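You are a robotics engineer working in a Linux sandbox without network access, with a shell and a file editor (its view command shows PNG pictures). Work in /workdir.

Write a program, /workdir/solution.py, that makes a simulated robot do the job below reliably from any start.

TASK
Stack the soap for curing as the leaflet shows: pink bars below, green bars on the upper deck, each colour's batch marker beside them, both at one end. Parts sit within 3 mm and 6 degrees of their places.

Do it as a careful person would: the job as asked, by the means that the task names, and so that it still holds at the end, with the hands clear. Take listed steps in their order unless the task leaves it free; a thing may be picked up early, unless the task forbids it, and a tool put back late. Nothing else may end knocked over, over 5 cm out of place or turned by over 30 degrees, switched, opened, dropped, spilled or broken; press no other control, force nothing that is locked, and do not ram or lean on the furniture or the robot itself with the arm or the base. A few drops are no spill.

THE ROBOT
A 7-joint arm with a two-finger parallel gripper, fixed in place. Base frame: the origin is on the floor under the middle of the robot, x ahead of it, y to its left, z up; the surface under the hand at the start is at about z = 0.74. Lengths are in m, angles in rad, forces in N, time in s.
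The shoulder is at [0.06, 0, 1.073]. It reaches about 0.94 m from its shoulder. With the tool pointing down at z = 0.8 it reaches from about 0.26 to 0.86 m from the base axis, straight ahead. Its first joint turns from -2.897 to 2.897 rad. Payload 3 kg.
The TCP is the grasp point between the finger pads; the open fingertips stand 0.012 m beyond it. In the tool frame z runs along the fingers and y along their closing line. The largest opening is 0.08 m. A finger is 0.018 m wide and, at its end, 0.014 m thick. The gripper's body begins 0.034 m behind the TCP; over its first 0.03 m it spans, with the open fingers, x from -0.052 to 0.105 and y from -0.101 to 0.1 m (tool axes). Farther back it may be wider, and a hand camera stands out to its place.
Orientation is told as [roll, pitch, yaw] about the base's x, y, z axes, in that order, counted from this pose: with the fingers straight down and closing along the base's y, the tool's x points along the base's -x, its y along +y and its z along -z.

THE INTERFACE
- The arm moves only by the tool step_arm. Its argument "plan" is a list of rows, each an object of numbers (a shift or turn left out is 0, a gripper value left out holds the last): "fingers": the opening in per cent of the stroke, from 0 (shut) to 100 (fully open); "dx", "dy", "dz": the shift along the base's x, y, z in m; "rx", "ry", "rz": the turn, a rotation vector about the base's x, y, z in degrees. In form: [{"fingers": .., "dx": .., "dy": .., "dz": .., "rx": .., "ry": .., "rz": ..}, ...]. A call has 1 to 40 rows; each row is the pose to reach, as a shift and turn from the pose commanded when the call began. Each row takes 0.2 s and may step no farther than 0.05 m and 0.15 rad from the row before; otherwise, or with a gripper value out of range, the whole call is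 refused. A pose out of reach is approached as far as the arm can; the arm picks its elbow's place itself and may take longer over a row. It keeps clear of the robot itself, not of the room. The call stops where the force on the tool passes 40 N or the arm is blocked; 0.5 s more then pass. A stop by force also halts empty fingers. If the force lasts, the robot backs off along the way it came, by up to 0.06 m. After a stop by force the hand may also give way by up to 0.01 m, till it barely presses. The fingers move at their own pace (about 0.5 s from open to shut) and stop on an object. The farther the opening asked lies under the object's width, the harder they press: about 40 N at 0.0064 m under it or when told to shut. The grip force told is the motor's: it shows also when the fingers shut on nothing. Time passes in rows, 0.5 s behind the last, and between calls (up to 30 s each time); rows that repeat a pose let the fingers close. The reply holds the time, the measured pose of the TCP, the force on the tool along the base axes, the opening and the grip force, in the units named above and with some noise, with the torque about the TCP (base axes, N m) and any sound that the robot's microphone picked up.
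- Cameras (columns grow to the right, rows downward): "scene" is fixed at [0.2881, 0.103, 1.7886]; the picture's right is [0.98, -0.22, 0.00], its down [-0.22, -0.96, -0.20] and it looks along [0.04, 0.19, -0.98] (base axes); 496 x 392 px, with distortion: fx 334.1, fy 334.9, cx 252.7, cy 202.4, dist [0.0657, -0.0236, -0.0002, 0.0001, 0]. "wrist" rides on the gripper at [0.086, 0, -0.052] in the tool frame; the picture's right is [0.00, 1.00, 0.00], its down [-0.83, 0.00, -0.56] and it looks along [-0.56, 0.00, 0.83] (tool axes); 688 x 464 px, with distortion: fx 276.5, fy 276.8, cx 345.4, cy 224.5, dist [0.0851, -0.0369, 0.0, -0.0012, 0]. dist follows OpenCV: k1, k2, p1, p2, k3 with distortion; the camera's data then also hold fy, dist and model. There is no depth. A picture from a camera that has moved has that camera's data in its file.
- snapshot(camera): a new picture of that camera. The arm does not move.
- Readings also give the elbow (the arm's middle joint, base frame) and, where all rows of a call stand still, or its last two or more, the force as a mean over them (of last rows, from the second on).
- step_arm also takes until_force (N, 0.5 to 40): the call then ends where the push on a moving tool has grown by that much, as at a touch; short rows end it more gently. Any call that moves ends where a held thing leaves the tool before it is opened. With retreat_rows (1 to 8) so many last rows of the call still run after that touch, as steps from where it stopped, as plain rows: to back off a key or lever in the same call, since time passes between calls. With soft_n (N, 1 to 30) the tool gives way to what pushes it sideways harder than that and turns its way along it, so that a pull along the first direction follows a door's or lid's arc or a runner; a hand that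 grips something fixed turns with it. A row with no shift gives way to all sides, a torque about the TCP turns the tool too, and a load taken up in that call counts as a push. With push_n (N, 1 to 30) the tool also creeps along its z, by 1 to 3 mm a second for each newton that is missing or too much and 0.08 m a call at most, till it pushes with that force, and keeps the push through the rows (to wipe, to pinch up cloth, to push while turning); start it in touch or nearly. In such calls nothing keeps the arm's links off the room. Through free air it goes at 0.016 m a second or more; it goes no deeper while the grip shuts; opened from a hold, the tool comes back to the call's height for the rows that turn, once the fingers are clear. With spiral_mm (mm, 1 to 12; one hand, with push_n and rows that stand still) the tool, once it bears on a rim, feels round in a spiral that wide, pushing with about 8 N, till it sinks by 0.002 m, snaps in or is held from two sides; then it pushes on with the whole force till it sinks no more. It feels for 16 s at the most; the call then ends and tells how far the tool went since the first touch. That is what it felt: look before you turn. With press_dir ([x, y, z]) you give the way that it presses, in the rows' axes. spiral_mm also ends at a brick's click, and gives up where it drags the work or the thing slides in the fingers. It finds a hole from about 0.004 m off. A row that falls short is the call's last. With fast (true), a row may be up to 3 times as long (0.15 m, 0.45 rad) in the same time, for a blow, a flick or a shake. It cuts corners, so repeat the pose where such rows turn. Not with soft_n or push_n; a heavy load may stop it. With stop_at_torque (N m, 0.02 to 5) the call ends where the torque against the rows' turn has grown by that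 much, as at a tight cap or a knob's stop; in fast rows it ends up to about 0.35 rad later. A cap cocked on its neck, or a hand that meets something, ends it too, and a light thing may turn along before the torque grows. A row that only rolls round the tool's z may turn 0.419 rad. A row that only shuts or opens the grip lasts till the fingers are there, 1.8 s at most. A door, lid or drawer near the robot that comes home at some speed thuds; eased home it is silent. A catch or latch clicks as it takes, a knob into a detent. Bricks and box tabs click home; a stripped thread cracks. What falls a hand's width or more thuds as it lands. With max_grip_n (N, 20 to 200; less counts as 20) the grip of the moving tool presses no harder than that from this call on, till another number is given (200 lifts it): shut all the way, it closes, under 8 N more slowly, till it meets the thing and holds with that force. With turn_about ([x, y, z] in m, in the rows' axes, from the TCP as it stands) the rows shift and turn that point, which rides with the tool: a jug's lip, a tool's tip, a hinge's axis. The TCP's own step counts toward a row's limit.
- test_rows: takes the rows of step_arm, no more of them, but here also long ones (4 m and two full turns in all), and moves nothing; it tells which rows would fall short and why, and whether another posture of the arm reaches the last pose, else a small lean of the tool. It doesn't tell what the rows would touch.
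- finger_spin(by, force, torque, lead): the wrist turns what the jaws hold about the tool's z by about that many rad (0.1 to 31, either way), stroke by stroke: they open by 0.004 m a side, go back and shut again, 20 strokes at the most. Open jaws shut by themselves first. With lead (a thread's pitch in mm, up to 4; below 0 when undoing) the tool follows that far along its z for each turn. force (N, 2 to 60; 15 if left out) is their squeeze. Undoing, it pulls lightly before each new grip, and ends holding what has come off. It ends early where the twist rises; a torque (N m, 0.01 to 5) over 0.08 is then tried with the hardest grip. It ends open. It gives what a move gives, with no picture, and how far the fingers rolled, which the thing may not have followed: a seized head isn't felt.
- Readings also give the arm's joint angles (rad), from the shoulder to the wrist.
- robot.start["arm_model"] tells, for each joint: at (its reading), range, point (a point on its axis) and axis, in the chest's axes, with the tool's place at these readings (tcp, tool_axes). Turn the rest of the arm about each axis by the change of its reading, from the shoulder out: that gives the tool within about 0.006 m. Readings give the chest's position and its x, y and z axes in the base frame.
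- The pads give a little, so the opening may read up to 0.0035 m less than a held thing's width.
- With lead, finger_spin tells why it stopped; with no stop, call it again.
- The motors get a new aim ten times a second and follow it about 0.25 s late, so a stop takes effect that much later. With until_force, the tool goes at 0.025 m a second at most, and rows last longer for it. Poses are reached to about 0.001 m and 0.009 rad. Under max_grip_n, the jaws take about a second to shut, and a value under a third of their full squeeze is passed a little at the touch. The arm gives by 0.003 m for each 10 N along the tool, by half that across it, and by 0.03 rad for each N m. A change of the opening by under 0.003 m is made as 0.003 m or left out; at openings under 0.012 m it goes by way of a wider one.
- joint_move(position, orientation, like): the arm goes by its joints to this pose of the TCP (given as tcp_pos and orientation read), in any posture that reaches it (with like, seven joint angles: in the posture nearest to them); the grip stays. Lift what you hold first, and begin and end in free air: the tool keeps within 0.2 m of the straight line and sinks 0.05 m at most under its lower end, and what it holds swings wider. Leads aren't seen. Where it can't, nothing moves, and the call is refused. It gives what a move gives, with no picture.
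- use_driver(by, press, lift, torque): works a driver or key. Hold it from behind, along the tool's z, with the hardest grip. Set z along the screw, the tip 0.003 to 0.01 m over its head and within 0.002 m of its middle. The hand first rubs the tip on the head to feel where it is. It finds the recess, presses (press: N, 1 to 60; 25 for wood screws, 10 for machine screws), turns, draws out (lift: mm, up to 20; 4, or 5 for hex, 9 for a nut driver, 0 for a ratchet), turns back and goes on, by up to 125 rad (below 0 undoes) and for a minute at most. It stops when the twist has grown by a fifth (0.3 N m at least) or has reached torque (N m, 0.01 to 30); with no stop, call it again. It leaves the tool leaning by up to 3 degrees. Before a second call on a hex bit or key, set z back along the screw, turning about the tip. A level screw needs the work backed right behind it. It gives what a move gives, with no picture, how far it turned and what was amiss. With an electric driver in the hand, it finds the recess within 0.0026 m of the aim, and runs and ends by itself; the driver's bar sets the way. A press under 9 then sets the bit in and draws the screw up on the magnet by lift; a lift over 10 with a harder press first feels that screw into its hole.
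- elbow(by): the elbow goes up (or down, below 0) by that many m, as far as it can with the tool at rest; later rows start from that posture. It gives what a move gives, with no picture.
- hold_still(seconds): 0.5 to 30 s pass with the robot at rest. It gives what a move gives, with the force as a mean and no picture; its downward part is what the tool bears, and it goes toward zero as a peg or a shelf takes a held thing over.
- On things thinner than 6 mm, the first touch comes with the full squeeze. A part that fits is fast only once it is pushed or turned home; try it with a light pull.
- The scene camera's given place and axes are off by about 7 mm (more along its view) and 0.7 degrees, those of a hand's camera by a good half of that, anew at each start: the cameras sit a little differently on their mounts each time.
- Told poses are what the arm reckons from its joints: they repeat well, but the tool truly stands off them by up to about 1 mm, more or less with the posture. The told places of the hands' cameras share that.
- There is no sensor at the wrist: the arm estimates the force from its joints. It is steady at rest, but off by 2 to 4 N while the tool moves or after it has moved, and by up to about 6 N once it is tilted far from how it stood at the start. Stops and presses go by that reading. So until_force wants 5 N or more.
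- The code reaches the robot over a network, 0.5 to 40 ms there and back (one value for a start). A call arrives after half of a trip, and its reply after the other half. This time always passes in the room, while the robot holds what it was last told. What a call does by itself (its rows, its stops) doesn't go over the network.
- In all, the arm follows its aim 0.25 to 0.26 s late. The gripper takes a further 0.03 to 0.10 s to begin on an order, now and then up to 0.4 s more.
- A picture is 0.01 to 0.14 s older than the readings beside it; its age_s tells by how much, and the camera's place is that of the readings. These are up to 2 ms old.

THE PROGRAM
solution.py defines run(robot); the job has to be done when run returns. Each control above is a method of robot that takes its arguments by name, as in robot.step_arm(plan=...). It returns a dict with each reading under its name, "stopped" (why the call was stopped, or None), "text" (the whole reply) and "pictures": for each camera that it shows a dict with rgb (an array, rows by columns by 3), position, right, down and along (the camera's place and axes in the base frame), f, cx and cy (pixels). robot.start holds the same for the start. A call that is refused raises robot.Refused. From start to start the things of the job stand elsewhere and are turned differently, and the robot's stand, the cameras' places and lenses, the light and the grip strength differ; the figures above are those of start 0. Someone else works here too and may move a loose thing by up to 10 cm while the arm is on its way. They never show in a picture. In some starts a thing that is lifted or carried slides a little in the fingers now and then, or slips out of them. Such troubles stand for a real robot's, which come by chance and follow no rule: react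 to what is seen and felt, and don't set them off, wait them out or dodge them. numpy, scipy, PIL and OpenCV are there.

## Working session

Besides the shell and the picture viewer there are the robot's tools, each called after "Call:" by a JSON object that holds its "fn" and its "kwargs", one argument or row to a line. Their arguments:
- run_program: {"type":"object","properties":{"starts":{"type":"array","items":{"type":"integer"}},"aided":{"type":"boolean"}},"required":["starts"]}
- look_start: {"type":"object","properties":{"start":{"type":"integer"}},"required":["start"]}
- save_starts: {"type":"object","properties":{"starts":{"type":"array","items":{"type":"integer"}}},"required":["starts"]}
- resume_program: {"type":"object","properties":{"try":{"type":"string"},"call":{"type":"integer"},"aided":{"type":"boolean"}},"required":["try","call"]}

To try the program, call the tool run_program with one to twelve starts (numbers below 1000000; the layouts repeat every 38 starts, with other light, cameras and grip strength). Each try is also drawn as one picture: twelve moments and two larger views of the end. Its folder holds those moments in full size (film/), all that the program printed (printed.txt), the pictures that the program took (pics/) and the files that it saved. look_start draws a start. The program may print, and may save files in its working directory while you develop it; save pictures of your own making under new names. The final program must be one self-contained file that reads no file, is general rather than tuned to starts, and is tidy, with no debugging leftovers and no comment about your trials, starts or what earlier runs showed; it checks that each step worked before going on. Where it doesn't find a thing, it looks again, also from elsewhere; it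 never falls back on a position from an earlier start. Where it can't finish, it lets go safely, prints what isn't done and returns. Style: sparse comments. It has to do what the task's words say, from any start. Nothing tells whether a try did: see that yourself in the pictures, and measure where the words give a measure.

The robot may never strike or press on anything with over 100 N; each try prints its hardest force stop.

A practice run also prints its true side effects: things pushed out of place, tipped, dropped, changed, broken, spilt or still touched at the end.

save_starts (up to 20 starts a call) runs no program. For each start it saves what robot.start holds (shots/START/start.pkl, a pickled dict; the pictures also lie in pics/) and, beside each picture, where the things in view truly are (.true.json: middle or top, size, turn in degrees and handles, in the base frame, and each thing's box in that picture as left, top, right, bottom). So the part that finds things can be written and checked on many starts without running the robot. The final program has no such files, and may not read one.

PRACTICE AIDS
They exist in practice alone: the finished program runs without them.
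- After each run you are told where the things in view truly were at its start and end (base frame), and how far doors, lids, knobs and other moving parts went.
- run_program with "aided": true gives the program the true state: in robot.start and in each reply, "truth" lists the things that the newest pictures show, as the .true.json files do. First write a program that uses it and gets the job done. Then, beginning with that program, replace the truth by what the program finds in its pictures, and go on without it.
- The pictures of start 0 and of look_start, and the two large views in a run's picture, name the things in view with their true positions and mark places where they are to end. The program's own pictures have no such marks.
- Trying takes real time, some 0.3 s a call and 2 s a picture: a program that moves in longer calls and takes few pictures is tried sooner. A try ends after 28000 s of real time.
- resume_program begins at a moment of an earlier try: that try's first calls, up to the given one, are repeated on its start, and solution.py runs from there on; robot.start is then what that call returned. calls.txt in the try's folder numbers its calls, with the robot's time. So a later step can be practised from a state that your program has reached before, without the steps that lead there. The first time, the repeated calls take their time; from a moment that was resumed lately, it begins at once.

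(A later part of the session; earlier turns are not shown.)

```bash
cd /workdir && sed -n 972,1575p solution.py
```

```text
# ---------------------------------------------------------------- the arm

FOLDED = 0.517  # the slack at which the elbow can bend no farther
OUT_OF_REACH = "out of reach"


def read_pose(reply):
    T = shift(*reply["tcp_pos"])
    T[:3, :3] = Rotation.from_euler("xyz", reply["orientation"]).as_matrix()
    return T @ DOWN


class Kinematics:
    def __init__(self, start):
        model = start["arm_model"]
        chest = np.array(start["chest position"])
        self.at, self.range = np.array(model["at"]), np.array(model["range"])
        self.points = np.array(model["point"]) + chest
        self.axes = np.array(model["axis"]) / norm(model["axis"])[:, None]
        self.shoulder = self.points[0]
        self.tool = read_pose(start)
        wrist = apply(inv(self.tool), self.points[5])
        self.wrist_back, self.wrist_aside = -wrist[2], norm(wrist[:2])
        self.length = norm(self.points[3] - self.shoulder) + norm(self.points[5] - self.points[3])

    def slack(self, tools):
        """By how much the arm would be short of straight at each tool pose."""
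        to = tools[..., :3, 3] - self.wrist_back * tools[..., :3, 2] - self.shoulder
        along = (to * tools[..., :3, 2]).sum(-1)
        return self.length - np.hypot(along, np.sqrt((to ** 2).sum(-1) - along ** 2) - self.wrist_aside)

    def forward(self, q):
        R, t, points, axes = np.eye(3), np.zeros(3), [], []
        for point, axis, angle in zip(self.points, self.axes, q - self.at):
            points.append(R @ point + t)
            axes.append(R @ axis)
            R = R @ cv2.Rodrigues(axis * angle)[0]
            t = points[-1] - R @ point
        T = shift(*t)
        T[:3, :3] = R
        return T @ self.tool, np.array(points), np.array(axes)

    def righting(self, joints):
        """Tool poses that free a cramped wrist: up with the wrist stiff, round a cone, and down to face the table."""
        way, bend = [np.array(joints)], np.copysign(0.4, joints[5])
        for _ in range(30):
            T, points, axes = self.forward(way[-1])
            J, change = np.cross(axes, T[:3, 3] - points).T, np.eye(7)[5] * 0.12 * (bend - way[-1][5])
            change[[0, 1, 3]] = np.linalg.solve(J[:, [0, 1, 3]], (0, 0, 0.025) - J @ change)
            way.append(way[-1] + change / max(1, abs(change).sum() / 0.14))
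            if T[2, 3] > 1.08:
                break
        roll = np.clip(joints[4] + joints[6], *(self.range[6] + (0.3, -0.3)))
        for goal in ((joints[4], bend, joints[6]), (0, bend, roll), (0, 1, roll)):
            for wrist in np.linspace(way[-1][4:], goal, 2 + int(abs(goal - way[-1][4:]).sum() / 0.11))[1:]:
                q = np.r_[way[-1][:4], wrist]
                q[1] -= np.clip(2 * (1.1 - self.forward(q)[0][2, 3]), 0, 0.035)
                way.append(q)
        return [self.forward(q)[0] for q in way]

    def split(self, T):
        """The tool's yaw, unwrapped to suit the last joint's range, and its lean in the yawed frame."""
        R = T @ DOWN
        w = Rotation.from_matrix(R[:3, :3]).as_quat()
        yaw = 2 * np.arctan2(w[2], w[3])
        middle = self.bearing(T) - self.range[6].mean()
        return middle + wrap(yaw - middle), rotvec(turn(z=-yaw) @ R)

    def bearing(self, T):
        return np.arctan2(T[1, 3] - self.shoulder[1], T[0, 3] - self.shoulder[0])

    def solve(self, T):
        """Joint places and axes of an elbow-up posture for a tool pose, or None where it is out of comfortable reach."""
        bearing = self.bearing(T)
        q = np.array([bearing, 0.3, 0, 1.9, 0, 0.9, bearing - self.split(T)[0]])
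        if not 0.001 < self.slack(T) < FOLDED or abs(q[6] - self.range[6].mean()) > 3.05:
            return None
        low = np.maximum(self.range[:, 0] + 0.12, (-9, -9, -1.0, 0.55, -2.2, -9, -9))
        high = np.minimum(self.range[:, 1] - (0.12, 0.12, 0.12, -0.2, 0.12, 0.2, 0.12), (9, 9, 1.0, 9, 2.2, 9, 9))
        ease = np.array([1, 1, 0.1, 1, 1, 1, 1])
        for _ in range(30):
            now, points, axes = self.forward(q)
            error = np.r_[T[:3, 3] - now[:3, 3], 0.3 * cv2.Rodrigues(T[:3, :3] @ now[:3, :3].T)[0][:, 0]]
            if norm(error) < 7e-4:
                return points, axes
            J, weights = np.c_[np.cross(axes, now[:3, 3] - points), 0.3 * axes].T, ease
            for _ in range(2):
                move = weights * J.T.dot(np.linalg.solve(J * weights @ J.T + 1e-4 * np.eye(6), error))
                weights = ease * ~((q <= low) & (move < 0) | (q >= high) & (move > 0))
            q = np.clip(q + move / max(1, abs(move).max() / 0.5), low, high)
        return None

    def blend(self, A, B, shares):
        """The tool's turns at shares of the way from A to B, going round the way that the last joint allows."""
        (yaw_a, lean_a), (yaw_b, lean_b) = self.split(A), self.split(B)
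        return [turn(z=yaw_a + k * (yaw_b - yaw_a)) @ turn(*(lean_a + k * (lean_b - lean_a))) @ DOWN for k in shares]

    def sweep(self, A, B):
        (yaw_a, lean_a), (yaw_b, lean_b) = self.split(A), self.split(B)
        return np.hypot(yaw_b - yaw_a, norm(lean_b - lean_a))

    def between(self, A, B, stride=0.045, angle=0.13, least=1):
        """Poses from A (left out) to B."""
        way = B[:3, 3] - A[:3, 3]
        n = max(least, int(np.ceil(max(norm(way) / stride, self.sweep(A, B) / angle))))
        shares = np.arange(1, n + 1) / n
        return [shift(*(A[:3, 3] + k * way)) @ R for k, R in zip(shares, self.blend(A, B, shares))]


class Arm:
    def __init__(self, robot):
        self.robot = robot
        self.kinematics = Kinematics(robot.start)
        self.reply = robot.start
        self.aim, self.fell_short = self.T, False

    @property
    def T(self):
        return read_pose(self.reply)

    @property
    def width(self):
        return self.reply["width"]

    @property
    def wound(self):
        return abs(self.reply["joint angles"][2]) > 1.3

    @property
    def cramped(self):
        """Whether the last move fell short with the wrist at or near a limit."""
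        q = np.array(self.reply["joint angles"])
        return self.fell_short and not self.wound and abs(q[4:, None] - self.kinematics.range[4:]).min() < 0.5

    def follow(self, poses, opening=None, **options):
        """Runs through the poses, one to a row. Returns why the arm stopped early, or None."""
        for k in range(0, len(poses), 20):
            part, rows = poses[k:k + 20], []
            for T in part:
                values = np.r_[T[:3, 3] - self.aim[:3, 3], rotvec(T @ inv(self.aim)) / DEG]
                rows.append(dict(zip(("dx", "dy", "dz", "rx", "ry", "rz"), map(float, values))))
                if opening is not None:
                    rows[-1]["fingers"] = float(np.clip(opening / 0.0008, 0, 100))
            try:
                self.reply = self.robot.step_arm(plan=rows, **options)
            except self.robot.Refused as refusal:
                return str(refusal)
            # The commanded pose isn't told: it is tracked from the rows and, in free air, pulled toward the readings.
            error = inv(part[-1]) @ self.T
            distance, angle = apart(part[-1], self.T)
            missed = distance > 0.008 or angle > 0.05
            self.fell_short = missed and OUT_OF_REACH in self.reply["text"]
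            if missed or self.reply["stopped"]:
                self.aim = self.T
                return self.reply["stopped"] or OUT_OF_REACH
            pull = 0 if options else 1 if distance > 0.002 or angle > 0.02 else 0.25
            self.aim = part[-1] @ step(pull * np.r_[error[:3, 3], rotvec(error)])
            if "leant on" in self.reply["text"]:
                return "the arm leant on something"
        return None

    def lift_elbow(self):
        posture = self.kinematics.solve(self.T)
        if posture and norm(posture[0][3] - self.reply["elbow"]) > 0.03:
            with suppress(self.robot.Refused):
                self.reply = self.robot.elbow(by=0.2)

    def take_posture(self, joints):
        position, orientation = self.reply["tcp_pos"], self.reply["orientation"]
        with suppress(self.robot.Refused):
            self.reply = self.robot.joint_move(position=position, orientation=orientation, like=joints.tolist())
        self.aim = self.T

    def move(self, *goals, stride=0.045, rest=0, **options):
        poses = [self.aim]
        for goal in goals:
            poses += self.kinematics.between(poses[-1], goal, stride)
        return self.follow(poses[1:] + poses[-1:] * rest, **options)

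    def grip(self, opening):
        aim = self.aim
        self.follow([aim], opening)
        self.aim = aim


# ---------------------------------------------------------------- clearance, grasps and routes

AMPLE, TIGHT, RUN_UP = 0.025, 0.004, 0.003
ALL_ROUND = range(0, 360, 30)
CORNERS = np.array(list(itertools.product((0, 1), repeat=3)))
FINGERTIPS = box_points(hand_boxes(0)[FINGERS], 0.02)
HAND_CORE = np.array([(*p, 1) for spans in hand_boxes(0)[BODY] + (0.007, -0.007)
                      for p in itertools.product(ticks(*spans[0], 0.03), ticks(*spans[1], 0.03), spans[2, 1:])])


def box_gaps(points, boxes):
    near = points[((points > boxes[..., 0].min(0) - AMPLE) & (points < boxes[..., 1].max(0) + AMPLE)).all(1)]
    outside = np.maximum(np.maximum(boxes[:, None, :, 0] - near, near - boxes[:, None, :, 1]), 0)
    return np.sqrt((outside ** 2).sum(-1).min(1, initial=AMPLE ** 2))


# The tool's pose in the thing's frame and the room that the thing takes between the fingers, before and after they shut.
Grasp = namedtuple("Grasp", "before span after width cost")


class Place:
    """Where a thing can stand: equally good poses on a support, into which it sinks by `depth`."""

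    def __init__(self, support, pose, depth, yaws=(0, 180), wants=None, cost=0.0):
        self.support, self.depth, self.wants, self.cost = support, depth, wants, cost
        self.poses = [pose @ turn(z=a * DEG) for a in yaws]

    @property
    def point(self):
        return (self.support.T @ self.poses[0])[:3, 3]


class Move(namedtuple("Move", "cost thing grasp place pose then", defaults=[None])):
    """A thing is taken and put down; `then` is its next move, if this one only leads up to that."""

    @property
    def goal(self):
        return self.place.support.T @ self.pose


class Push(namedtuple("Push", "thing tool way freeing")):
    """The shut fingers, at a pose in a thing's frame, slide it along a level way, to free it or only to gain room."""

    @property
    def goal(self):
        return shift(*self.way) @ self.thing.T


def cheapest(costs):
    return np.argsort(costs)[:np.isfinite(costs).sum()]


def grasps(kind):
    """All ways of holding a kind of thing. A standing marker may be met askew: fingers on its faces straighten it."""
    sides, all_round, square, ways = (90, -90), range(-180, 180, 15), [(0, 0)], []
    if kind == "bar":
        for y, z in itertools.product(either(0, 0.012, 0.024, 0.035), (0.007, 0.020, 0.033, 0.0455, 0.0585)):
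            shallow = min(0.044 - abs(y), z, 0.0655 - z) < 0.015
            ways.append((shift(0, y, z), sides, all_round, square, 0.026, 1.2 * shallow))
        ways += [(shift(x, y, 0.033) @ turn(y=90 * DEG), sides, all_round, square, 0.066, 0.5)
                 for x in (-0.005, 0.005) for y in (0, -0.02, 0.02, -0.032, 0.032)]
    elif kind == "marker":
        leaning, lying = either(0, 10, *range(20, 71, 5)), either(*range(40, 76, 5), 95)
        for y, z in [(0, 0.038)] + [(y, 0.043) for y in either(0, 0.011, 0.019)]:
            most = {0: 41, 0.011: 53, 0.019: 26}[abs(y)]
            askew = [(a, b) for a in either(0, 10, 20, 30, 40, 48) for b in either(0, 8, 16, 22, 28)
                     if np.hypot(a / most, b / 30) < 1.02]
            ways.append((shift(0, y, z), sides, leaning, askew, 0.012, 40 * abs(y) + 60 * (z - 0.034)))
        for x, z in itertools.product(either(0, 0.008), (0.034, 0.040, 0.046)):
            askew = list(itertools.product(either(0, 10), either(0, 10)))
            ways.append((shift(x, 0, z), (0, 180), leaning, askew, 0.044, 80 * abs(x) + 60 * (z - 0.034)))
        for x, z in itertools.product(either(0.006, 0.009), (0.027, 0.034, 0.040, 0.046)):
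            ways.append((shift(x, 0, z), (0, 180), lying, square, 0.044, 80 * abs(x) + 60 * abs(z - 0.040)))
        ways += [(shift(s * 0.009, 0, 0.0255) @ turn(y=s * 90 * DEG), sides, either(0, 15, 30), square, 0.051, 2)
                 for s in (-1, 1)]
        ways += [(shift(0, y, 0.034), sides, either(*range(75, 151, 15)), square, 0.012, 1) for y in either(0, 0.012)]
        ways += [(shift(x, 0, 0.030), (0, 180), either(*range(110, 151, 10)), square, 0.044, 1) for x in either(0, 0.008)]
    elif kind == "post":
        ways += [(turn(z=a * DEG) @ shift(x, 0, z), (0,), range(-90, 91, 15), square, 0.018, 100 * abs(x) + 30 * (0.095 - z))
                 for x in either(0, 0.008) for z in (0.095, 0.078, 0.061) for a in ALL_ROUND]
    else:
        ways += [(shift(0, y, -0.0042), sides, (0,), square, 0.017, 100 * abs(y)) for y in either(0, 0.005)]
        ways += [(shift(0, 0, -0.002), sides, either(10, 20), square, 0.017, 1)]
    found, shape = [], SHAPES[kind]
    for T, yaws, pitches, askew, width, cost in ways:
        for yaw, pitch in itertools.product(yaws, pitches):
            across, down = T @ turn(z=yaw * DEG), DOWN @ turn(y=pitch * DEG)
            if box_gaps(apply(inv(across @ down), shape.cloud[::3]), hand_boxes(width)[BODY]).min() > 0.006:
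                for twist, roll in askew:
                    before = across @ turn(z=twist * DEG) @ turn(x=roll * DEG) @ down
                    span = 2 * abs(apply(inv(before), shape.solids[0].corners)[:, 1]).max() if twist or roll else width
                    extra = (0.5 + abs(twist) / 20) * bool(twist) + (roll / 11) ** 2
                    found.append(Grasp(before, span, across @ down, width, cost + extra))
    if kind == "post":
        # Either end can become the top.
        found += [g._replace(before=shift(z=2 * PEG + POST_BODY) @ turn(x=np.pi) @ g.before) for g in found]
    return found


GRASPS = {kind: grasps(kind) for kind in ("bar", "marker", "post", "deck")}
SQUARE = {kind: [g for g in ways if g.span == g.width] for kind, ways in GRASPS.items()}
SQUARE_TOOLS = {kind: np.array([g.before for g in ways]) for kind, ways in SQUARE.items()}


def tips_behind(cloud, R, yaw, overlap):
    """Poses of the turned tool for pushing a cloud along x, with their costs."""
    lowest, heights = apply(R, FINGERTIPS)[:, 2].min(), TABLE + np.array([0.003, 0.009, 0.0155, 0.0205, 0.031, 0.042])
    for aside, z in itertools.product(either(0, 0.006, 0.0115 * (yaw % 180 == 0)), heights):
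        T = shift(0, aside - (R @ (0, 0, 0.012, 1))[1], z - lowest) @ R
        tips = apply(T, FINGERTIPS)
        met = cloud[(cloud[:, 2] > z - 0.001) & (abs(cloud[:, 1] - aside) < 0.017)]
        top = met[:, 2].max(initial=0)
        if top > z + overlap:
            behind = met[:, 0].min() - tips[tips[:, 2] < top + 0.002, 0].max() - RUN_UP
< truncated lines 300-363 >
...  """The cost of the narrowness round a tool pose, inf where the hand can't go there, and the opening to use."""
        key = (np.round(T, 4) + 0).tobytes(), width
        if key not in self.rated:
            room, opening = self.room(T, width, thing)
            fine = room >= TIGHT and self.reaches(T) and self.reaches(backed(T, 0.08))
            self.rated[key] = (max(0, 0.010 - room) / 0.004) ** 2 if fine else np.inf, opening
        return self.rated[key]

    def strain(self, tools, middles):
        """What leaning, stretching, turning the camera away and holding off the middle cost; inf where plainly blocked."""
        lean = np.arccos(np.clip(-tools[..., 2, 2], -1, 1))
        slack = self.kinematics.slack(tools)
        out = tools[..., :2, 3] - self.kinematics.shoulder[:2]
        side = tools[..., :2, 1]
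        turned = np.arctan2(-(out * side).sum(-1), out[..., 0] * side[..., 1] - out[..., 1] * side[..., 0])
        lever = norm(tools[..., :2, 3] - middles[..., :2])
        cost = (lean / 0.55) ** 2 + ramp(slack, 0.012, 0) + (turned / 3) ** 2 + (lever / 0.04) ** 2
        fine = (lean < 76 * DEG) & (abs(tools[..., 2, 1]) < 0.74) & (slack > 0.001) & (slack < FOLDED)
        core = (tools[fine, :3] @ HAND_CORE.T).transpose(0, 2, 1)
        fine[fine] = (core[..., 2] > self.relief[self.cells(core)]).all(1)
        return np.where(fine, cost, np.inf)

    def fits(self, thing, place, pose):
        there = thing.at(place.support.T @ pose)
        return not any(there.overlaps(t) for t in self.things if not t.done and t is not place.support)

    def move(self, thing, places, limit=np.inf, holding=None):
        """The cheapest way of bringing a thing to one of the places, or None."""
        targets = [(place, pose) for place in places for pose in place.poses if self.fits(thing, place, pose)]
        if not targets:
            return None
        standing = thing.upright and thing.T[2, 3] < TABLE + 0.002
        ways, best = [holding] if holding else (GRASPS if standing else SQUARE)[thing.kind], None
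        taking = np.array([g.cost for g in ways], float)
        if not holding:
            taking += self.strain(thing.T @ np.array([g.before for g in ways]), thing.centre)
        goals = np.array([place.support.T @ pose for place, pose in targets])
        middles = (goals @ np.append(thing.shape.centre, 1))[:, :3]
        for i in cheapest(taking):
            grasp = ways[i]
            if not taking[i] < limit:
                break
            costs = taking[i] + self.strain(goals @ grasp.after, middles) + [place.cost for place, _ in targets]
            if costs.min() < limit and not holding:
                costs += self.rate(thing.T @ grasp.before, grasp.span, thing)[0]
            for k in np.argsort(costs):
                if not costs[k] < limit:
                    break
                cost = costs[k] + self.rate(goals[k] @ grasp.after, grasp.width, thing.at(goals[k]))[0]
                if cost < limit:
                    limit, best = cost - 0.05, Move(cost, thing, grasp, *targets[k])
        return best

    def can_take(self, thing, limit=np.inf):
        ways, tools = SQUARE[thing.kind], thing.T @ SQUARE_TOOLS[thing.kind]
        handiest = cheapest(self.strain(tools, thing.centre))[:60]
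        return any(self.rate(tools[i], ways[i].width, thing)[0] < limit for i in handiest)

    def frees(self, thing, way):
        """Whether a thing can be taken once it has gone a way, and also if it falls short."""
        return all(self.can_take(thing.at(shift(*(k * way)) @ thing.T), 1) for k in (1, 1 - 0.012 / norm(way)))

    def slides(self, thing, ways):
        """How far a thing can slide along each row of ways, which begin at nought; it may graze what it lies against."""
        points = thing.cloud[::len(thing.shape.cloud) // 150] + ways[:, :, None]
        margin = self.table.margin(points).min(-1)
        free = margin > min(margin[0, 0] - 0.001, 0.02)
        for other in self.things:
            if norm(other.centre - thing.centre) < other.shape.radius + thing.shape.radius + 0.2:
                gap = (abs(apply(inv(other.T), points) - other.shape.centre) - other.shape.half).max(-1).min(-1)
                free &= gap > min(gap[0, 0] - 0.003, 0.002)
        return np.minimum.accumulate(free, 1)

    def sweeps(self, T, way):
        """Whether the shut hand can come down to a tool pose, go along a level way and leave again."""
        end, shut = shift(*way) @ T, hand_boxes(0)
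        over = [backed(P, rise) for P in (T, end) for rise in (0, 0.02, 0.04, 0.06)]
        gaps = (self.gaps(P, shut) for P in self.kinematics.between(end, T, 0.012) + over)
        return (all(g[FINGERS].min() > 0.0015 and g[BODY].min() > TIGHT for g in gaps)
                and all(map(self.reaches, (T, end, backed(T, 0.06)))))

    def pushers(self, thing, ahead):
        """Tool poses with the shut fingertips just behind a thing, or just over a bar that lies flat, the handiest first."""
        frame = shift(*thing.centre[:2]) @ turn(z=ahead)
        cloud, tools, costs = apply(inv(frame), thing.cloud), [], []
        overlap = 0.005 if thing.kind == "bar" else 0.008
        for yaw, pitch in itertools.product(ALL_ROUND, either(0, 15, 30, 45)):
            R = turn(z=yaw * DEG) @ DOWN @ turn(y=pitch * DEG)
            for T, cost in tips_over(cloud, R) if thing.flat else tips_behind(cloud, R, yaw, overlap):
                tools.append(frame @ T)
                costs.append(cost)
        tools = np.reshape(tools, (-1, 4, 4))
        tools = tools[cheapest(self.strain(tools, tools[:, :3, 3]) + costs)]
        tools = (T for T in tools if box_gaps(apply(inv(T), thing.cloud), hand_boxes(0)[BODY]).min() > TIGHT + RUN_UP)
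        return list(itertools.islice((T for T in tools if self.sweeps(T, np.zeros(3))), 12))

    def crowding(self, points):
        return ndimage.gaussian_filter(np.maximum(self.relief - TABLE - 0.015, 1e-3), 5)[self.cells(points)]

    def push(self, thing, freeing):
        """The handiest push about along a thing's axes, to where it can be taken or else has most room, or None."""
        long = thing.T[:2, thing.shape.half.argmax()] if thing.kind == "post" else max(thing.T[:2, 1:3].T, key=norm)
        axes = np.arctan2(long[1], long[0]) + np.arange(4) * np.pi / 2
        angles, lengths = (axes[:, None] + np.arange(-20, 21, 5) * DEG).ravel(), np.arange(0, 0.19, 0.007)
        ways = lengths[:, None] * np.c_[np.cos(angles), np.sin(angles), 0 * angles][:, None]
        askew = abs(wrap(4 * (angles - axes[0])) / 4)
        costs = np.where(self.slides(thing, ways) & (lengths > 0.02), lengths + 0.1 * askew[:, None], np.inf)
        if not freeing:
            share = self.crowding(thing.centre + ways) / self.crowding(thing.centre)
            costs += np.where(share < 0.8, share, np.inf)
        tools = [self.pushers(thing, ahead) if np.isfinite(part).any() else []
                 for ahead, part in zip(axes, np.split(costs, 4))]
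        costs[np.repeat([not found for found in tools], 9)] = np.inf
        while np.isfinite(costs).any():
            i, k = np.unravel_index(costs.argmin(), costs.shape)
            costs[norm(ways - ways[i, k]) < 0.015] = np.inf
            if not freeing or self.frees(thing, ways[i, k]):
                for T in tools[i // 9]:
                    if self.allows(move := Push(thing, inv(thing.T) @ T, ways[i, k], freeing)):
                        return move
        return None

    def allows(self, move):
        thing, there = move.thing, move.thing.at(move.goal)
        if isinstance(move, Push):
            return (self.sweeps(thing.T @ move.tool, move.way)
                    and self.slides(thing, np.linspace(0, move.way, 20)[None]).all()
                    and (not move.freeing or self.frees(thing, move.way)))
        grasp = move.grasp
        return (self.fits(thing, move.place, move.pose) and self.rate(thing.T @ grasp.before, grasp.span, thing)[0] < np.inf
                and self.rate(move.goal @ grasp.after, grasp.width, there)[0] < np.inf
                and (not move.then or self.allows(move.then)))

    def route(self, A, B, opening, load=None):
        """Rows from A up, across and down to B, for the hand and a load (its shape and its pose in the hand), or None."""
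        boxes, between = hand_boxes(opening), self.kinematics.between

        def gap(T, floor=TABLE, sag=0.0):
            hand = self.gaps(T, boxes, floor).min()
            return min(hand, self.gaps(shift(z=-sag) @ T @ load[1], load[0].boxes, floor).min()) if load else hand

        def in_front(T):
            return shift(*(-max(0, (inv(self.table.T) @ T)[1, 3] + 0.03) * self.table.T[:3, 1])) @ T

        def raised(T, height):
            return next(filter(self.reaches, (at_height(T, z) for z in np.arange(height, T[2, 3], -0.025))), T)

        halfway = between(A, B, 9, 9, 2)[0]
        centred = shift(*(apply(self.table.T, (0, -0.08, 0)) - halfway[:3, 3])) @ halfway
        for easing, height in itertools.product((9, 0.1), np.arange(max(A[2, 3], B[2, 3]), 1.25, 0.025)):
            ends = [raised(T, height) for T in (A, B)]
            gaps = np.array([gap(T, TABLE + 0.06, 0.008) for T in ends])
            if gaps.min() < (0.018 if easing > 1 else 0.003):
                continue
            if not all(gap(T) > 0.0005 for P, Q in zip((A, B), ends) for T in between(P, Q, 0.02)):
                continue

            def clear(T):
                eased = gaps - 0.002 + easing * norm(np.array(ends)[:, :3, 3] - T[:3, 3])
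                return gap(T, TABLE + 0.06, 0.008) > min(0.018, *eased)

            for vias in ([], [in_front(A), in_front(B)], [in_front(A), centred, in_front(B)]):
                stops = ends[:1] + [raised(T, height) for T in vias] + ends[1:]
                across = [T for P, Q in zip(stops, stops[1:]) for T in between(P, Q, 0.022, 0.1)]
                if all(clear(T) for T in across) and all(self.reaches(T) for T in across[::2]):
                    stops = [A] + stops + [B]
                    legs = [between(P, Q) for P, Q in zip(stops, stops[1:]) if max(apart(P, Q)) > 2e-4]
                    return [T for leg in legs for T in leg + leg[-1:]]
        return None

    def clear_heights(self, frame, spots, clouds):
        """For each cloud that rides with the tool, the lowest tool height at each spot (whole cells from a level frame)."""
        cell, half = 0.004, 300
        ground = apply(inv(self.table.T) @ frame, level_grid((0, 0), half * cell, 0, cell).swapaxes(0, 1))
        relief, cloud = np.where(ground[..., 1] > self.table.half[1], 2.0, TABLE), np.vstack(self.clouds)
        np.maximum.at(relief, tuple(np.round(apply(inv(frame), cloud)[:, :2] / cell + half).astype(int).T), cloud[:, 2])
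        relief = cv2.dilate(relief, cv2.getStructuringElement(cv2.MORPH_ELLIPSE, (7, 7))).astype(np.float32)
        flat, heights = np.array([len(relief), 1]), []
        for points in clouds:
            points = points[np.argsort(points[:, 2])] @ frame[:3, :3]
            offsets, lowest = np.unique(np.round(points[:, :2] / cell).astype(int) @ flat, return_index=True)
            under = relief.take(((spots + half) @ flat)[:, None] + offsets, mode="clip")
            heights.append((under - points[lowest, 2].astype(np.float32)).max(1))
        return np.array(heights, float)

    def low_route(self, A, B, opening, load):
        """Rows from A to B that keep a load low and away from the table's edges, where a fall does least harm, or None."""
        kinematics, boxes = self.kinematics, hand_boxes(opening)
        sweep = kinematics.sweep(A, B)
        shares = np.linspace(0, 1, 2 + int(sweep / 0.2))
        turns = np.array(kinematics.blend(A, B, shares))
        frame = shift(*B[:2, 3]) @ turn(z=np.arctan2(B[1, 1], B[0, 1]))
        cells = np.argwhere(np.ones((141, 141))) - 70
        spots = apply(frame, np.c_[0.012 * cells, np.zeros(len(cells))])
        cells, spots = (a[self.table.holds(spots, -0.02)] for a in (cells, spots))
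        hand, body = box_points(boxes, 0.012), apply(load[1], load[0].cloud)
        clouds = [np.vstack([apply(R, hand) - (0, 0, 0.018), apply(R, body) - (0, 0, 0.03)]) for R in turns]
        tools = np.repeat(turns[:, None], len(spots), 1)
        tools[..., :3, 3] = spots
        tools[..., 2, 3] = self.clear_heights(frame, 3 * cells, clouds)
        slack = kinematics.slack(tools)
        k, i = np.nonzero((slack > 0.003) & (slack < FOLDED - 0.005))
        if len(k) < 100:
            return None
        nodes, z = np.c_[k, cells[i]], tools[k, i, 2, 3]
        a, b = cKDTree(nodes).query_pairs(1.8, output_type="ndarray").T
        beside = z.copy()
        np.maximum.at(beside, np.r_[a, b], z[np.r_[b, a]])
        fall = (z + beside) / 2 + np.array([apply(R, body)[:, 2].min() for R in turns])[k] - TABLE
        risk = (1 + (fall / 0.04) ** 2) * (1 + 4 * ramp(self.table.margin(spots)[i] - 0.6 * fall, 0.06, 0))
        lengths = norm((nodes[a] - nodes[b]) * (0.03, 0.012, 0.012)) + abs(z[a] - z[b])
        graph = sparse.coo_matrix((lengths * (risk[a] + risk[b]), (a, b)), (len(z), len(z)))
        ends = [np.r_[n, (inv(frame) @ T)[:2, 3] / 0.012] for n, T in ((0, A), (len(turns) - 1, B))]
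        path, last = [norm(nodes - ends[0]).argmin()], norm(nodes - ends[1]).argmin()
        onward = sparse.csgraph.dijkstra(graph, False, last, True)[1]
        while onward[path[-1]] >= 0:
            path.append(onward[path[-1]])
        if norm(nodes[[path[0], path[-1]]] - ends).max() > 0.9:
            return None
        track = np.c_[shares[k], spots[i, :2], z][path[:1] + path + path[-1:]]
        track[:, 3] = ndimage.grey_closing(ndimage.maximum_filter1d(track[:, 3], 3), 11, mode="nearest")
        track[:, :3] = ndimage.gaussian_filter1d(track[:, :3], 1.2, 0, mode="nearest")
        track[[0, -1]] = [(n, *T[:2, 3], max(T[2, 3], track[-n, 3])) for n, T in ((0, A), (1, B))]
        moves = np.diff(track, axis=0)
        times = np.r_[0, np.cumsum(np.maximum(norm(moves[:, 1:]) / 0.03, abs(moves[:, 0]) * sweep / 0.12) + 1e-6)]

        def poses(count):
            values = np.array([np.interp(np.linspace(0, times[-1], count + 1), times, column) for column in track.T])
            return [shift(*p) @ R for p, R in zip(values[1:].T, kinematics.blend(A, B, values[0]))]

        def gap(T):
            return min(self.gaps(T, boxes).min(), self.gaps(T @ load[1], load[0].boxes).min())

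        across, least = poses(int(times[-1]) + 1), min(0.008, gap(A), gap(B)) - 0.003
        up, down = kinematics.between(A, across[0], 0.03), kinematics.between(across[-1], B, 0.03)
        if all(gap(T) > least for T in up + poses(2 * len(across)) + down) and all(self.reaches(T) for T in across):
            return up + across + across[-1:] + down + down[-1:]
        return None


# ---------------------------------------------------------------- choosing the next move
```

```bash
cd /workdir && cat src/e_order.py | head -220
```

```text
# ---------------------------------------------------------------- choosing the next move

class Planner:
    def __init__(self, things, table, kinematics):
        self.things, self.table, self.kinematics, self.barred = things, table, kinematics, []
        self.base, self.deck = (next(t for t in things if t.kind == kind) for kind in ("base", "deck"))

        def level(rack, colour):
            # Every other slot comes first: without neighbours, a bar can be held farther down.
            slots = SLOTS[[5, 3, 1, 4, 2, 0]]
            return ([Place(rack, shift(HOLE_X, 0, -PEG), PEG, wants=("marker", colour))]
                    + [Place(rack, shift(x, 0, -SLOT_DEPTH), SLOT_DEPTH, wants=("bar", colour)) for x in slots])

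        posts = [Place(self.base, shift(x, y, -PEG), PEG, ALL_ROUND, ("post", "brown"))
                 for y in (HOLE_Y, -HOLE_Y) for x in (-HOLE_X, HOLE_X)]
        top = Place(self.base, shift(z=POST_BODY + DECK_HEIGHT), PEG, wants=("deck", "wood"))
        self.steps = [level(self.base, "pink"), posts, [top], level(self.deck, "green")]

    def missing(self):
        """The places that are still empty, step by step."""
        return [[p for p in places if not any(t.place is p for t in self.things)] for places in self.steps]

    def claim(self, thing):
        """Counts a bar as placed if it stands in one of the slots that are due."""
        for place in first(self.missing()) or ():
            for pose in place.poses:
                distance, angle = apart(place.support.T @ pose, thing.T)
                if place.wants == thing.sort and thing.kind == "bar" and distance < 0.0025 and angle < 3 * DEG:
                    thing.place, thing.pose = place, pose

    def space(self, world, *without):
        return Space([t for t in world if t not in without], self.table, self.kinematics, self.barred)

    def direct(self, world, thing, places, limit=np.inf):
        return self.space(world, thing).move(thing, places, limit)

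    def parking(self, thing, stance):
        """Places where a thing can wait in one of its resting poses: spare holes, or the roomiest spots on the table."""
        if thing.kind in ("marker", "post") and stance == 0 and not thing.awry:
            racks = [self.deck] * ((thing.colour == "green") == self.deck.done) + [self.base] * (thing.colour == "pink")
            holes = [(t, hole) for t in racks for hole in HOLES]
            holes += [(t, (x, 0, HOLDER_HEIGHT)) for t in self.things if t.kind == "holder" for x in (-0.048, 0, 0.048)]
            places = [Place(t, shift(x, y, z - PEG), PEG, ALL_ROUND) for t, (x, y, z) in holes if t.upright]
            return [p for p in places if all(t.distance(p.point[None] + (0, 0, 0.025)) > 0.01 for t in self.things)]
        return self.spots(thing, [RESTS[thing.kind][stance][0] @ turn(z=a) for a in (0, np.pi)[:1 + bool(stance)]])

    def spots(self, thing, rests):
        others, local = [t for t in self.things if t is not thing], level_grid((0, 0), 0.4, 0, 0.02).reshape(-1, 3)
        points, cloud = apply(self.table.T, local), np.vstack([t.cloud for t in others])
        room = np.min([t.distance(points + (0, 0, 0.01)) for t in others], 0).clip(0, 0.11)
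        room -= 0.3 * np.maximum(0, abs(norm(points[:, :2] - self.kinematics.shoulder[:2]) - 0.52) - 0.14)
        room = np.minimum(room, self.table.margin(points) - 0.02)
        places = []
        while room.max() > 0.03 and len(places) < 12:
            k = room.argmax()
            place = Place(self.table, shift(*local[k]), 0, range(0, 360, 45), cost=1.5 * ramp(room[k], 0.1, 0.03))
            room[norm(points - points[k]) < 0.05] = 0
            near = cloud[norm(cloud - points[k]) < thing.shape.radius + 0.06]
            place.poses = [T @ S for T in place.poses for S in rests
                           if thing.at(self.table.T @ T @ S).distance(near).min(initial=1) > 0.012]
            places += [place] if place.poses else []
        return places

    def park(self, world, thing, suits, stances=None, holding=None):
        """The cheapest move to a waiting place, in the handiest resting pose, at which the thing passes a test, or None."""
        space = self.space(world, thing)
        for stance in range(stances or (1 if thing.upright else len(RESTS[thing.kind]))):
            places = self.parking(thing, stance)
            for _ in range(12):
                move = space.move(thing, places, holding=holding)
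                if move is None:
                    break
                if onward := suits(thing.at(move.goal), stance):
                    return move if onward is True else move._replace(then=onward)
                move.place.cost += 2
                move.place.poses = [T for T in move.place.poses if apart(T, move.pose)[1] > 0.8]
        return None

    def start(self, world, thing, places, stances=None):
        """The first move of bringing a thing to one of the places, if need be by stops in ever handier resting poses."""
        move, rest = self.direct(world, thing, places), [t for t in world if t is not thing]
        if move or stances == 0:
            return move
        return self.park(world, thing, lambda t, stance: self.start(rest, t, places, stance), stances)

    def push(self, world, thing, freeing=True):
        space = self.space(world, thing)
        pegged = thing.upright and thing.kind != "bar"
        return None if pegged or thing.place or freeing and space.can_take(thing) else space.push(thing, freeing)

    def stir(self, thing):
        """A push that gains room for a wedged thing, or for a loose one next to it."""
        near = [t for t in self.things if t.kind in ("bar", "marker", "post") and t.distance(thing.cloud).min() < 0.03]
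        return (first(self.push(self.things, t, False) for t in sorted(near, key=lambda t: norm(t.centre - thing.centre)))
                or self.make_way(thing, lambda world: self.push(world, thing, False), True))

    def covered(self, thing):
        return self.deck.done and thing.done and thing.colour in ("pink", "brown")

    def make_way(self, thing, start, undo=False, wanted=None):
        """A move that takes away something that keeps `start`, a function of the world, from finding a move.

        With `undo`, that may be a thing that is in its place already. `wanted` is the thing that it is all for.
        """
        loose = [t for t in self.things if t.kind in ("bar", "marker", "post") and t not in (thing, wanted)
                 and (not t.done or undo and not self.covered(t))]
        world = [t for t in self.things if t not in loose]
        move, blockers = start(world), []
        if move is None:
            return None
        for t in sorted(loose, key=lambda t: (not t.done, -norm(t.centre - thing.centre))):
            other = move if self.space(world + [t], thing).allows(move) else start(world + [t])
            if other:
                move, world = other, world + [t]
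            else:
                blockers.append(t)

        def out_of_way(t, _):
            return bool(self.space(world + [t], thing).allows(move))

        return (first(self.park(self.things, t, out_of_way) for t in blockers)
                or first(self.push(self.things, t) for t in blockers)
                or first(self.make_way(t, lambda world: self.park(world, t, out_of_way), undo, thing)
                         for t in blockers if not wanted))

    def retrieve(self, thing, places):
        """A move toward getting a strayed thing into its place if that is due, or else onto its feet."""
        due = [p for p in places if p.wants == thing.sort][:4 if thing.kind == "post" else 1]
        spare = [] if thing.upright else self.parking(thing, 0)
        for place in spare:
            place.cost += 3
        starts = [lambda world: self.start(world, thing, due + spare), lambda world: self.push(world, thing)]
        return (first(start(self.things) for start in starts)
                or first(self.make_way(thing, start, undo) for undo in (False, True) for start in starts))

    def look_ahead(self):
        """A move that saves a green thing from ending out of reach beside the finished rack."""
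        deck = self.deck.at(self.base.T @ self.steps[2][0].poses[0])
        future = [deck] + [Thing("post", "brown", self.base.T @ p.poses[0]) for p in self.steps[1]]
        future += [t for t in self.things if t.kind not in ("post", "deck")]

        def easy(thing, world):
            place, limit = (self.steps[3][3], 3.8) if thing.kind == "bar" else (self.steps[3][0], 7)
            return self.direct(world, thing, [Place(deck, place.poses[0], place.depth)], limit) is not None

        while gone := [t for t in future if t.colour == "green" and easy(t, future)]:
            future = [t for t in future if t not in gone]
        for thing in [t for t in future if t.colour == "green"]:
            def start(world):
                return self.park(world, thing, lambda t, _: easy(t, [other for other in future if other is not thing]))

            if move := start(self.things) or self.make_way(thing, start):
                return move
        return None

    def aside(self, held, grasp):
        """A move that puts the held thing down: in a resting pose, or else as it hangs and as low as the hand can go."""
        if move := self.park(self.things, held, lambda *_: True, len(RESTS[held.kind]), grasp):
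            return move
        hanging, held.awry = shift(*-held.centre[:2], -held.cloud[:, 2].min()) @ held.T, True
        for z in (0, 0.01, 0.02, 0.035):
            if move := self.space(self.things, held).move(held, self.spots(held, [shift(z=z) @ hanging]), holding=grasp):
                return move
        raise Failure(f"there is no room for putting down the {held}")

    def next_move(self, held, grasp):
        number, places = next((k, places) for k, places in enumerate(self.missing()) if places)
        if held:
            goals = [p for p in places if p.wants == held.sort and not held.awry][:1]
            return self.space(self.things, held).move(held, goals, holding=grasp) or self.aside(held, grasp)
        for thing in self.things:
            if thing.strayed and not thing.upright and (move := self.retrieve(thing, places)):
                return move
        if number in (1, 2) and (move := self.look_ahead()):
            return move
        errands = [(place, [t for t in self.things if t.sort == place.wants and not t.done])
                   for k, place in enumerate(places) if place.wants not in [p.wants for p in places[:k]]]
        for place, things in errands:
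            move, limit = None, np.inf
            for thing in things:
                carry = 2 * norm(thing.centre - place.point)
                if better := self.direct(self.things, thing, [place], limit - carry):
                    move, limit = better, better.cost + carry
            if move:
                return move
        pairs = [(thing, place) for place, things in errands[::-1] for thing in things]
        move = (first(self.start(self.things, thing, [place]) for thing, place in pairs)
                or first(self.make_way(thing, lambda world: self.start(world, thing, [place])) for thing, place in pairs)
                or first(self.retrieve(thing, places) for thing, _ in pairs)
                or first(self.stir(thing) for thing, _ in pairs))
        if move:
            return move
        raise Failure(f"there is no room or reach for moving the {errands[0][1][0]}")
```

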